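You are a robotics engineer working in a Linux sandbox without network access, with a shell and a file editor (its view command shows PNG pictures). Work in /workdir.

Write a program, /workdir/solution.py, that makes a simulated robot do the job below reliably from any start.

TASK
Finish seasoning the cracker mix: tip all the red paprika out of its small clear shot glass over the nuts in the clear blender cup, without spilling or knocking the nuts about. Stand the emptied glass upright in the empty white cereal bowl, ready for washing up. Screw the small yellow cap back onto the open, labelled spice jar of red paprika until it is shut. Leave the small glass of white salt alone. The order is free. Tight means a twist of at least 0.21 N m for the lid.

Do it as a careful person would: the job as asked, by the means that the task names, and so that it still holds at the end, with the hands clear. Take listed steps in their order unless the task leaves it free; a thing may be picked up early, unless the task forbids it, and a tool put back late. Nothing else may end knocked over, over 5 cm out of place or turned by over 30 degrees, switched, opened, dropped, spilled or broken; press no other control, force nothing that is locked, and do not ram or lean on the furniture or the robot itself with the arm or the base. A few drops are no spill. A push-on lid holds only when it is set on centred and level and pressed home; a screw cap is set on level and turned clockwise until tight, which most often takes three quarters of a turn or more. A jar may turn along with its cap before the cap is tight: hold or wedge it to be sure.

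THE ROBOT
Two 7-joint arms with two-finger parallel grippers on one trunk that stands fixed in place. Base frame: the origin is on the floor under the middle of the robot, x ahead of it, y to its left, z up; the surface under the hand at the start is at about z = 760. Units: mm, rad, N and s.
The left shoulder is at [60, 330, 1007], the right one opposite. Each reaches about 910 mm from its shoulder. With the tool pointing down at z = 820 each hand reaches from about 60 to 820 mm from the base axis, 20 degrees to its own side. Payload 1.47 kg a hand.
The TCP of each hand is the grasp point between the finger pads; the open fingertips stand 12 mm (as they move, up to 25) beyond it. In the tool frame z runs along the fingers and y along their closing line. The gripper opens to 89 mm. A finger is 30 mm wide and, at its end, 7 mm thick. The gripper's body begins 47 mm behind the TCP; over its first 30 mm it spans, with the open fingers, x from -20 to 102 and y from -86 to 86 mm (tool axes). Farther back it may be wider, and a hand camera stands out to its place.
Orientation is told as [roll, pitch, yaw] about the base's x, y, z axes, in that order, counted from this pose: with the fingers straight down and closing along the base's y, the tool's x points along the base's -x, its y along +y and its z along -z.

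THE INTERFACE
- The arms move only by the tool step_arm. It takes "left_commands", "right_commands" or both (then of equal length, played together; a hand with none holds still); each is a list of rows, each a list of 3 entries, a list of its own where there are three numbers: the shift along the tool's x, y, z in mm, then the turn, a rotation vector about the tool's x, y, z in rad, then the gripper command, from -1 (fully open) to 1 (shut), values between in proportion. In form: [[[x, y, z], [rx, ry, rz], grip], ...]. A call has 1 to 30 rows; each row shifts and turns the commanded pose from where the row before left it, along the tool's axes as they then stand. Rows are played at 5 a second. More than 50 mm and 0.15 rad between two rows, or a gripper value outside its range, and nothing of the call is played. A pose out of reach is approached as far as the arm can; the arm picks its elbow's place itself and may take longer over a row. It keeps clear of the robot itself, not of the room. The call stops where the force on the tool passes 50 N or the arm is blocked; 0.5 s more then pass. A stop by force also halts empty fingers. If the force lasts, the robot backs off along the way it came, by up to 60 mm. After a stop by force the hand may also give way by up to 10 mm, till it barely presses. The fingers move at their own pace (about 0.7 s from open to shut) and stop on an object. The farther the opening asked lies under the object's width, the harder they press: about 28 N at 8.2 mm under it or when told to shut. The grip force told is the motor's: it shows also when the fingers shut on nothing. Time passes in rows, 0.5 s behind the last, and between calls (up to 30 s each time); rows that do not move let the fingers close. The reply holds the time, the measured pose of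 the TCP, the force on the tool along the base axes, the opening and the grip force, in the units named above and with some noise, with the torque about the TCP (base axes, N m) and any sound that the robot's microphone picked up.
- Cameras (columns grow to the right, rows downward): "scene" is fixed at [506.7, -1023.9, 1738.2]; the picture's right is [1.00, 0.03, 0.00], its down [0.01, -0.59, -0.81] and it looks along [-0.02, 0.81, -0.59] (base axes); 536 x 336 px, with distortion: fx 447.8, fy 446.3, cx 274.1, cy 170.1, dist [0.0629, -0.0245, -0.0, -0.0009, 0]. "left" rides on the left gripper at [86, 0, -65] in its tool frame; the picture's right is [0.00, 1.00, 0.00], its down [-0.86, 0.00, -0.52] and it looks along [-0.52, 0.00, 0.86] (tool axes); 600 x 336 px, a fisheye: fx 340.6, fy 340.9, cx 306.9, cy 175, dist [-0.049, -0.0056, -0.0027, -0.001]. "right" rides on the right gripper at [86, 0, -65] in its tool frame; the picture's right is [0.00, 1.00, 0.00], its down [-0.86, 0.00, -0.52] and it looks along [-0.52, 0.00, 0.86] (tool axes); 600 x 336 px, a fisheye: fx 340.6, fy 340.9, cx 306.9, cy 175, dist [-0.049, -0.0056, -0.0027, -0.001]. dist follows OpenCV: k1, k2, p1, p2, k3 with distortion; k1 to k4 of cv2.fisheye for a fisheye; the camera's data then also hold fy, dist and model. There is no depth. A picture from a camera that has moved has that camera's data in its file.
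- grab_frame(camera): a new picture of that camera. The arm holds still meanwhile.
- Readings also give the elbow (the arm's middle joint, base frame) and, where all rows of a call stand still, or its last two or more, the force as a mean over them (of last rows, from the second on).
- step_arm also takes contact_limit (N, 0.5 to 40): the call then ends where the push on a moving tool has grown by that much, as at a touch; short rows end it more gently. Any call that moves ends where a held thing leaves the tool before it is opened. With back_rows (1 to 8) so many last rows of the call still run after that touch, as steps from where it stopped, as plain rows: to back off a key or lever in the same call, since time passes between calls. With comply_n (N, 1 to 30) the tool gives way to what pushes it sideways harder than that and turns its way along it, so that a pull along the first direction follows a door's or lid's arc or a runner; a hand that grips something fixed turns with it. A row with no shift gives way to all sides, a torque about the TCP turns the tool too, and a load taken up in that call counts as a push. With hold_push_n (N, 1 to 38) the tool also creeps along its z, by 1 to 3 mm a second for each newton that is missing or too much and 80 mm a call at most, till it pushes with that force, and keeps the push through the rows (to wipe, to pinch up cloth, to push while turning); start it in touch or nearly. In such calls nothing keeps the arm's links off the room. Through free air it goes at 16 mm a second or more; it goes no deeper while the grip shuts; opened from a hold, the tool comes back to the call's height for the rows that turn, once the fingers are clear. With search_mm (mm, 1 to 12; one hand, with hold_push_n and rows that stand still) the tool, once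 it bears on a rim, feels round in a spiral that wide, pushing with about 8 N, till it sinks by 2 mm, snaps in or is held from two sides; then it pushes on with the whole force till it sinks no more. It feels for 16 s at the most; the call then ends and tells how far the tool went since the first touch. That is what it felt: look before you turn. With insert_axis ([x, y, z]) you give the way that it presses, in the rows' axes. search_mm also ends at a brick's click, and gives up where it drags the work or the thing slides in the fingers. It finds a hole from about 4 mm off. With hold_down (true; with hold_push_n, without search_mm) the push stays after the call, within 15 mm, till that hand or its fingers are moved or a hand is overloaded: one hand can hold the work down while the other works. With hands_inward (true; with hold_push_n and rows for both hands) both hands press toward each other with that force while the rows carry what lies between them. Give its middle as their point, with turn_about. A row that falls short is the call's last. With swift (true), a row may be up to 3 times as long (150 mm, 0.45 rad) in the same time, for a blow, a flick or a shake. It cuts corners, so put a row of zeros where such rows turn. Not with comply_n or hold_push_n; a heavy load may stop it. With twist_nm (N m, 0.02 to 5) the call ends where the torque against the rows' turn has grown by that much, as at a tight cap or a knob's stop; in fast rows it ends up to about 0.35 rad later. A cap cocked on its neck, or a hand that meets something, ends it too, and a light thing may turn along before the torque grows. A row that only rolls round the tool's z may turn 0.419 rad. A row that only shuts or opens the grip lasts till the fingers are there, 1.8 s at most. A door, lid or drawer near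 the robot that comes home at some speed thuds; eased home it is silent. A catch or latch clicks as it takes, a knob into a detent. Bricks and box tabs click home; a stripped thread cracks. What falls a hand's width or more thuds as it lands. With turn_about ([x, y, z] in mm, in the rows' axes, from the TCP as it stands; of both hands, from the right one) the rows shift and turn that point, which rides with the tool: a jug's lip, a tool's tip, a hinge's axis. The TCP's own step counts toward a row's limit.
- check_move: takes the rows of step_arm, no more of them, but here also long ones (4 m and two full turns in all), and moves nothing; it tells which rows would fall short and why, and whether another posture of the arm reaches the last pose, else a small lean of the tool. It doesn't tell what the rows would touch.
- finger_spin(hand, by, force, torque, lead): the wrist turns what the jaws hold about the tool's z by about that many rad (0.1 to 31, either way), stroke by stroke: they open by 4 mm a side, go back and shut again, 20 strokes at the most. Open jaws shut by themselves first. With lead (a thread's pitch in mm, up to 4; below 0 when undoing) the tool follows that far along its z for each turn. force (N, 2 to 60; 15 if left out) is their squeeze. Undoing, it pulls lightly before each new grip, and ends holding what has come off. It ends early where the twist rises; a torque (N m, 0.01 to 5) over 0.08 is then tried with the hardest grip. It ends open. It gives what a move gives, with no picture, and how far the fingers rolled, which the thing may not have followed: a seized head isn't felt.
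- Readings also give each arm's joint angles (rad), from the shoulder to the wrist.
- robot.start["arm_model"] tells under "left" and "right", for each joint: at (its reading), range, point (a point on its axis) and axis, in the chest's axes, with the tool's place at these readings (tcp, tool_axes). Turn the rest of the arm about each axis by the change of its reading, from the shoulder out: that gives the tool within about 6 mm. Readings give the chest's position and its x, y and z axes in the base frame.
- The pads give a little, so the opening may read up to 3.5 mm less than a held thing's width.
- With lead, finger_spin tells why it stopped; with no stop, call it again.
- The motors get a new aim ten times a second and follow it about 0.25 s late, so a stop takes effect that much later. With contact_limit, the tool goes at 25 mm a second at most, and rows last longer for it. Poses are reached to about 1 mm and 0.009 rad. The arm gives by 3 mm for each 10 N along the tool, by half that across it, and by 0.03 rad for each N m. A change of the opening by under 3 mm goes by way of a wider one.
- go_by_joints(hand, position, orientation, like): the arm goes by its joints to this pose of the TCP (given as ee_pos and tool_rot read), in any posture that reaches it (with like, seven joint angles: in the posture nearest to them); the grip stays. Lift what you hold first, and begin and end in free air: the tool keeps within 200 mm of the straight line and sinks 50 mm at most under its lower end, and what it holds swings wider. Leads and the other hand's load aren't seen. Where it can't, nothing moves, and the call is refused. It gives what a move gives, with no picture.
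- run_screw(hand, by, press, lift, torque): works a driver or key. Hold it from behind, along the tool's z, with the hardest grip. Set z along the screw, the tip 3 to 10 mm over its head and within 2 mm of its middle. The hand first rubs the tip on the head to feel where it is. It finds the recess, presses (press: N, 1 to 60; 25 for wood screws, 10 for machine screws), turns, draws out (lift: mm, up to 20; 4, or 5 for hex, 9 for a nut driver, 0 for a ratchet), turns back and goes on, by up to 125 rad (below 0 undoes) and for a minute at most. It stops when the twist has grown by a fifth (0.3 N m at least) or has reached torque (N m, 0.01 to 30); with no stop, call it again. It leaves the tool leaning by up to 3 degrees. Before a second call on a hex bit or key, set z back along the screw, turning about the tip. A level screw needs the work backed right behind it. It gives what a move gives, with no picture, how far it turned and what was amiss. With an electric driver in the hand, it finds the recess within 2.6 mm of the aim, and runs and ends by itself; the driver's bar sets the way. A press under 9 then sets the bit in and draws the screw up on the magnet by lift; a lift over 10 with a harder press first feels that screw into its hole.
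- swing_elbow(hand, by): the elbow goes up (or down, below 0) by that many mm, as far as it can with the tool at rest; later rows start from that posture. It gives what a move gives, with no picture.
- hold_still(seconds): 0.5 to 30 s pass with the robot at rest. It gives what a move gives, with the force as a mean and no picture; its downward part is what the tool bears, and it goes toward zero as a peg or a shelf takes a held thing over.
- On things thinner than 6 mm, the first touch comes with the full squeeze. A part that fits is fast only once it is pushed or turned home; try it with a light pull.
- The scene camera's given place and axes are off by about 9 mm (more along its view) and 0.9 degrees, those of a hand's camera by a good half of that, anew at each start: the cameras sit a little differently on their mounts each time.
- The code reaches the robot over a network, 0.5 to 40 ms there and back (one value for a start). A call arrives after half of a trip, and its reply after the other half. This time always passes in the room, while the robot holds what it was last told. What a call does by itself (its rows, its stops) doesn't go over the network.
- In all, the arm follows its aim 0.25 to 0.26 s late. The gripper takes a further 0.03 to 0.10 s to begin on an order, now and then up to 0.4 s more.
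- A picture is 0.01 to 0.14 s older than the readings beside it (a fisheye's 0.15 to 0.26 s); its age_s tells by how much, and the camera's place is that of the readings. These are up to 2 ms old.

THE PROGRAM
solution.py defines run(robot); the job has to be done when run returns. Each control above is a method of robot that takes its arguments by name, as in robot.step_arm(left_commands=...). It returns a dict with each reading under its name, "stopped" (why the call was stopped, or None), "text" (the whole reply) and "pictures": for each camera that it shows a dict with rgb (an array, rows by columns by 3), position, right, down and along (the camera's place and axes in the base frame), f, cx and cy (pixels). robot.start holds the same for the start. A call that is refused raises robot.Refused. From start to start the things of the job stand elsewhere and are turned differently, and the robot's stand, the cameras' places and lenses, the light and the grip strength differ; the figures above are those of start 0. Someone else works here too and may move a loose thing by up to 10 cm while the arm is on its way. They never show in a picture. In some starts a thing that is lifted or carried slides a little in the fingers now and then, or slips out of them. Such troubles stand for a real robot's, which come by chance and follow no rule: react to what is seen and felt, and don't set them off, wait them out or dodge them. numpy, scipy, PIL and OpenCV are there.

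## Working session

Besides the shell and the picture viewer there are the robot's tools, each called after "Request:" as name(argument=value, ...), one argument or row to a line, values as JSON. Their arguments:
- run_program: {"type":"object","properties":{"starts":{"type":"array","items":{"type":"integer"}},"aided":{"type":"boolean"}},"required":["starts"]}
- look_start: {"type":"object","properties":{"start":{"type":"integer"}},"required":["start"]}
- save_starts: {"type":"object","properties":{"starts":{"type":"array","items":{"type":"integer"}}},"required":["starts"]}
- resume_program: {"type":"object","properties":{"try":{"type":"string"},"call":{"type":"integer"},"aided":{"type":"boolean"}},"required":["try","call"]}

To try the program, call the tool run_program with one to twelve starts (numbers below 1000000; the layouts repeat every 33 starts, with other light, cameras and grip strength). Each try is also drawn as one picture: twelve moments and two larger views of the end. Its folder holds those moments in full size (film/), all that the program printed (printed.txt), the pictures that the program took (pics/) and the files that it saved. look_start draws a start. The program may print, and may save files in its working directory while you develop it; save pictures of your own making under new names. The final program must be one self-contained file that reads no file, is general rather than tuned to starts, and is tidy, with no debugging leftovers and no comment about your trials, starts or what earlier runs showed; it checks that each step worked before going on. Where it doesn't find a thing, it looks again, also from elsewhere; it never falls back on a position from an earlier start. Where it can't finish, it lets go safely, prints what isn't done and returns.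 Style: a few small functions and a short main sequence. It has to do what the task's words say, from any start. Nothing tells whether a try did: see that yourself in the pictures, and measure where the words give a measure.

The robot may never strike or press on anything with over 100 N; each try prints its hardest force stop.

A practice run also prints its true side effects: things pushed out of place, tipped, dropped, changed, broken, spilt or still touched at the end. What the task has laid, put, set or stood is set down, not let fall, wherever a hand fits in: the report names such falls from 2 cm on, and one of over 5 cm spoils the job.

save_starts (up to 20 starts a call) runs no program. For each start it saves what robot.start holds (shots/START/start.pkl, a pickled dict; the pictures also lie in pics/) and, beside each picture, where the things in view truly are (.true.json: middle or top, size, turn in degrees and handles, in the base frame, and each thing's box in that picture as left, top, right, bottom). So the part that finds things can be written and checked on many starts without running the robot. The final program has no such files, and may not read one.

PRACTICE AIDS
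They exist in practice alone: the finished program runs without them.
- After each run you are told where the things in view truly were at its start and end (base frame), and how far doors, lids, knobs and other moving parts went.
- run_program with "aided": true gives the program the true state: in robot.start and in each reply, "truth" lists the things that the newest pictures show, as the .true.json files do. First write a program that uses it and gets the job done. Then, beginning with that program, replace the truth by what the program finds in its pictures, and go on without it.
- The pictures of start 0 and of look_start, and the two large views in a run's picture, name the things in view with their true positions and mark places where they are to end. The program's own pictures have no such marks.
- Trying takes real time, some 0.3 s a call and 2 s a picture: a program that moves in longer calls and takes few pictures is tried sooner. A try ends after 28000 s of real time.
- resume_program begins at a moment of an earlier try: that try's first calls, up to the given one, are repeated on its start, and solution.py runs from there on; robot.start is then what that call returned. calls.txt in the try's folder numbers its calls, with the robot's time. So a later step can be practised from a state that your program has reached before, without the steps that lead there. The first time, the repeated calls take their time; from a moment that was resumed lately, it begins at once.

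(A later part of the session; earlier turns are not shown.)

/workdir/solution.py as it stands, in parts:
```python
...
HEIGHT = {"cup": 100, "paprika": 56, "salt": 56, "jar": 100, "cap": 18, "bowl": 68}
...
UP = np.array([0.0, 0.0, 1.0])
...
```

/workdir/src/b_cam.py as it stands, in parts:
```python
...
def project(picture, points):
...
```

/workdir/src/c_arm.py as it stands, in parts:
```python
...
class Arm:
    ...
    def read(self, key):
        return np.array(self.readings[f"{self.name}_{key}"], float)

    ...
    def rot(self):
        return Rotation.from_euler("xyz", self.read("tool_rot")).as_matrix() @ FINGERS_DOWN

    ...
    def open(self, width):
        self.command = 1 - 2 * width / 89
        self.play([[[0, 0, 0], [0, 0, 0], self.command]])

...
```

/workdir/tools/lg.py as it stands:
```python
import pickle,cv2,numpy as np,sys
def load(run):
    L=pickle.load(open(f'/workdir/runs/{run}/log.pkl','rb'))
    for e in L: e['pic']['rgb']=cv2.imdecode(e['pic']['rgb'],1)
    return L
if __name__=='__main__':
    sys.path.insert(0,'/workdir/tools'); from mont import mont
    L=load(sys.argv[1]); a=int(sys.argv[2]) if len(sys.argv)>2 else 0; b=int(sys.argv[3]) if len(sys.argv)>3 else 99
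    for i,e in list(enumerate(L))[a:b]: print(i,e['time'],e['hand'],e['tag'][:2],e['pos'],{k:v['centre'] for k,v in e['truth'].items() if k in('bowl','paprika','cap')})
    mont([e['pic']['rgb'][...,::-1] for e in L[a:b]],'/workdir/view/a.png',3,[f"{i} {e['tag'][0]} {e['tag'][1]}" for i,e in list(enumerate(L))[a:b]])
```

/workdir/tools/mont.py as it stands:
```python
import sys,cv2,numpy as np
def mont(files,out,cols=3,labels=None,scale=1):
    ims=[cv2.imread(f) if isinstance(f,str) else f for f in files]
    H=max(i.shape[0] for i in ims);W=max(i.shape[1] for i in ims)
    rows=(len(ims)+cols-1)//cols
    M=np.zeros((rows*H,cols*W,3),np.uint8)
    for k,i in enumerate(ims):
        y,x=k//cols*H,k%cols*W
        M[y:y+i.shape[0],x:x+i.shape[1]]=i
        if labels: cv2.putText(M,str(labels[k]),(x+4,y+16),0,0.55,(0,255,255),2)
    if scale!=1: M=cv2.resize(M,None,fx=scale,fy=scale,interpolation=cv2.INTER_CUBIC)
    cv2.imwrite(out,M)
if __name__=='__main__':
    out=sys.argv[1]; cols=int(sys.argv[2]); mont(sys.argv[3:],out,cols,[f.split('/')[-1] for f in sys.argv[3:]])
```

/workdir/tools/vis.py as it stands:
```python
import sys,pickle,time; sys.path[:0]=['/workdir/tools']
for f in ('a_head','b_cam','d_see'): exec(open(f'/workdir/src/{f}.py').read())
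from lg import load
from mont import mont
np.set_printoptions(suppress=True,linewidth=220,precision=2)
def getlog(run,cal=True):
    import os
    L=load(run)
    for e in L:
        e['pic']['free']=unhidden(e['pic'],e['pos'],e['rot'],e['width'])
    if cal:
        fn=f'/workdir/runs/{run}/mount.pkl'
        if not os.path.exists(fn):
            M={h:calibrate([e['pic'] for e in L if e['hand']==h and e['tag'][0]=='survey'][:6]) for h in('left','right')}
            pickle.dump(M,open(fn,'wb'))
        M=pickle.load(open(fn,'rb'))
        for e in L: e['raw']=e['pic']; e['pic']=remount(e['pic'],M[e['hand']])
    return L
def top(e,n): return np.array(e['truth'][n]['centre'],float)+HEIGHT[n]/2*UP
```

```bash
cd /workdir && cat >> src/d_see.py <<'EOF'
def in_hand(arm, name, top, lean):
    """Where the held thing has slid to: the middle of its top in tool axes, and the lean that stands it upright."""
    picture = arm.look()
    shades = cv2.GaussianBlur(np.log(picture["rgb"].astype(np.float32) + 25), (0, 0), 1.2)
    slope = cv2.Sobel(shades, -1, 1, 0, scale=1 / 8) + 1j * cv2.Sobel(shades, -1, 0, 1, scale=1 / 8)
    field = (slope ** 2).mean(-1) / ((np.abs(slope) ** 2).mean(-1) + 0.03 ** 2)
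    turns = np.linspace(0, 2 * np.pi, 60, endpoint=False)[:, None]

    def scores(poses):
        x, z, lean = poses.T[:, :, None, None]
        up, out, total = np.sin(lean) * [1, 0, 0] - np.cos(lean) * UP, np.cos(lean) * [1, 0, 0] + np.sin(lean) * UP, 0
        for radius, height in HELD[name]:
            ring = x * [1, 0, 0] + z * UP + height * up + radius * (np.cos(turns) * out + np.sin(turns) * [0, 1, 0])
            pixels = project(picture, arm.pos + ring @ arm.rot.T)
            along = (np.roll(pixels, 1, 1) - np.roll(pixels, -1, 1)) @ [1, 1j]
            found = cv2.remap(field.astype(np.complex64)[..., None].view(np.float32), pixels.astype(np.float32), None, cv2.INTER_LINEAR) @ [1, 1j]
            total -= (found * (along.conj() / np.abs(along)) ** 2).real.mean(1)
        return total / len(HELD[name])

    start = best = np.array([top[0], top[2], lean])
    for span in ([12, 14, 0.4], [2, 3, 0.06]):
        poses = best + np.array(list(itertools.product(np.linspace(-1, 1, 25), repeat=3))) * span
        s = scores(poses)
        best = poses[np.argmax(s - PRIOR * np.linalg.norm((poses - start) * [1, 1, 40], axis=1))]
    global DBG; DBG=s.max()
    return np.array([best[0], 0, best[1]]), best[2]
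PRIOR=0.004
HELD={'paprika':[(20.2,0),(14.2,-42),(15.7,-53)],'cap':[(18.8,-0.5),(19.3,-17.5)]}


EOF
cat > tools/v7.py <<'EOF'
exec(open('/workdir/tools/vis.py').read())
A=np.linspace(0,2*np.pi,36,endpoint=False)[:,None]
class F:
    def __init__(s,e): s.e=e; s.pos=e['pos']; s.rot=e['rot']
    def look(s): return s.e['pic']
ims=[];lab=[]
for run in sys.argv[1:]:
    for e in getlog(run):
        for n in('paprika','cap'):
            t=e['truth'].get(n)
            if not t or np.linalg.norm(np.array(t['centre'])-e['pos'])>40 or e['width']>45 or t['time']<e['time']-1: continue
            tl=np.degrees(np.arccos(np.clip(-e['rot'][2,2],-1,1))); c=e['rot'].T@(np.array(t['centre'])-e['pos'])
            l0=np.radians(45 if n=='paprika' else 0); top0=np.array([6,0,-2.8]) if n=='paprika' else np.array([0,0,8.])
            t0=time.time(); tp,l=in_hand(F(e),n,top0,l0); up=np.array([np.sin(l),0,-np.cos(l)])
            print(run,n,'true centre',c,'lean',round(tl+t['tilt']),round(tl-t['tilt']),'| est',tp-up*HEIGHT[n]/2,np.degrees(l).round(1),round(DBG,2),round(time.time()-t0,1))
            k=2; im=cv2.resize(e['pic']['rgb'][186:,200:410,::-1],None,fx=k,fy=k,interpolation=cv2.INTER_CUBIC)
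            for r,h in HELD[n]:
                P=tp+h*up+r*(np.cos(A)*[np.cos(l),0,np.sin(l)]+np.sin(A)*[0,1,0])
                for p in project(e['pic'],e['pos']+P@e['rot'].T): cv2.circle(im,(int((p[0]-200+.5)*k),int((p[1]-186+.5)*k)),1,(0,255,0),-1)
            ims.append(im); lab.append(run[4:])
mont(ims,'view/a.png',5,lab)
EOF
python3 tools/v7.py 014_start3 014_start7 014_start11
```

```text
014_start3 paprika true centre [-13.83   0.09  17.02] lean 45 21 | est [-16.17   0.    16.71] 44.1 0.55 0.8
014_start3 paprika true centre [-14.73   0.64  17.  ] lean 45 -45 | est [-11.63   0.    13.78] 48.0 0.51 0.6
014_start3 paprika true centre [-14.84   0.57  17.15] lean 45 -45 | est [-11.76   0.    13.03] 45.9 0.48 0.7
014_start3 paprika true centre [-13.84   0.53  17.25] lean 45 21 | est [-18.66   0.    18.05] 45.6 0.52 0.6
014_start3 paprika true centre [-13.93   0.29  17.9 ] lean 46 44 | est [-12.53   0.    12.6 ] 44.7 0.6 0.6
014_start3 cap true centre [ 0.07  0.64 17.4 ] lean 0 0 | est [-3.21  0.   20.08] 1.3 0.58 0.4
014_start3 cap true centre [-0.01  0.19 17.3 ] lean 0 0 | est [-1.37  0.   18.  ] -0.9 0.46 0.4
014_start7 paprika true centre [-14.16  -0.23  17.04] lean 45 21 | est [-14.27   0.    14.53] 44.4 0.54 0.6
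014_start7 paprika true centre [-14.34  -0.66  16.3 ] lean 45 -45 | est [-13.09   0.    15.78] 46.3 0.59 0.6
014_start7 paprika true centre [-13.29  -0.31  18.05] lean 40 -40 | est [-12.56   0.    15.89] 43.4 0.57 0.6
014_start7 paprika true centre [-13.51  -0.83  17.83] lean 40 26 | est [-13.9    0.    15.22] 43.4 0.54 0.6
014_start7 paprika true centre [-13.75  -0.46  17.37] lean 51 39 | est [-22.15   0.    23.34] 41.8 0.55 0.6
014_start7 cap true centre [ 0.09 -0.44 18.  ] lean 0 0 | est [-1.52  0.   19.99] -3.1 0.48 0.4
014_start7 cap true centre [0.32 0.5  9.3 ] lean 0 0 | est [-1.28  0.   11.41] -2.5 0.43 0.4
014_start11 paprika true centre [-13.94   0.26  17.19] lean 45 21 | est [-15.23   0.    14.72] 43.9 0.64 0.7
014_start11 paprika true centre [-13.98   0.29  16.8 ] lean 45 -45 | est [-11.37   0.    11.93] 44.7 0.63 0.7
014_start11 paprika true centre [-9.64  1.66 19.38] lean 36 -36 | est [-7.47  0.   15.43] 36.0 0.46 0.6
014_start11 paprika true centre [-9.83  2.24 19.26] lean 38 28 | est [-8.78  0.   15.58] 34.3 0.45 0.6
014_start11 paprika true centre [-11.74   2.33  17.1 ] lean 60 30 | est [-19.21   0.    22.44] 38.8 0.4 0.6
014_start11 cap true centre [-0.49  0.19 12.3 ] lean 0 0 | est [-3.59  0.   14.42] 0.6 0.53 0.4
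014_start11 cap true centre [-0.79  0.35  6.21] lean 0 0 | est [-2.66  0.    8.4 ] -3.2 0.37 0.4
```

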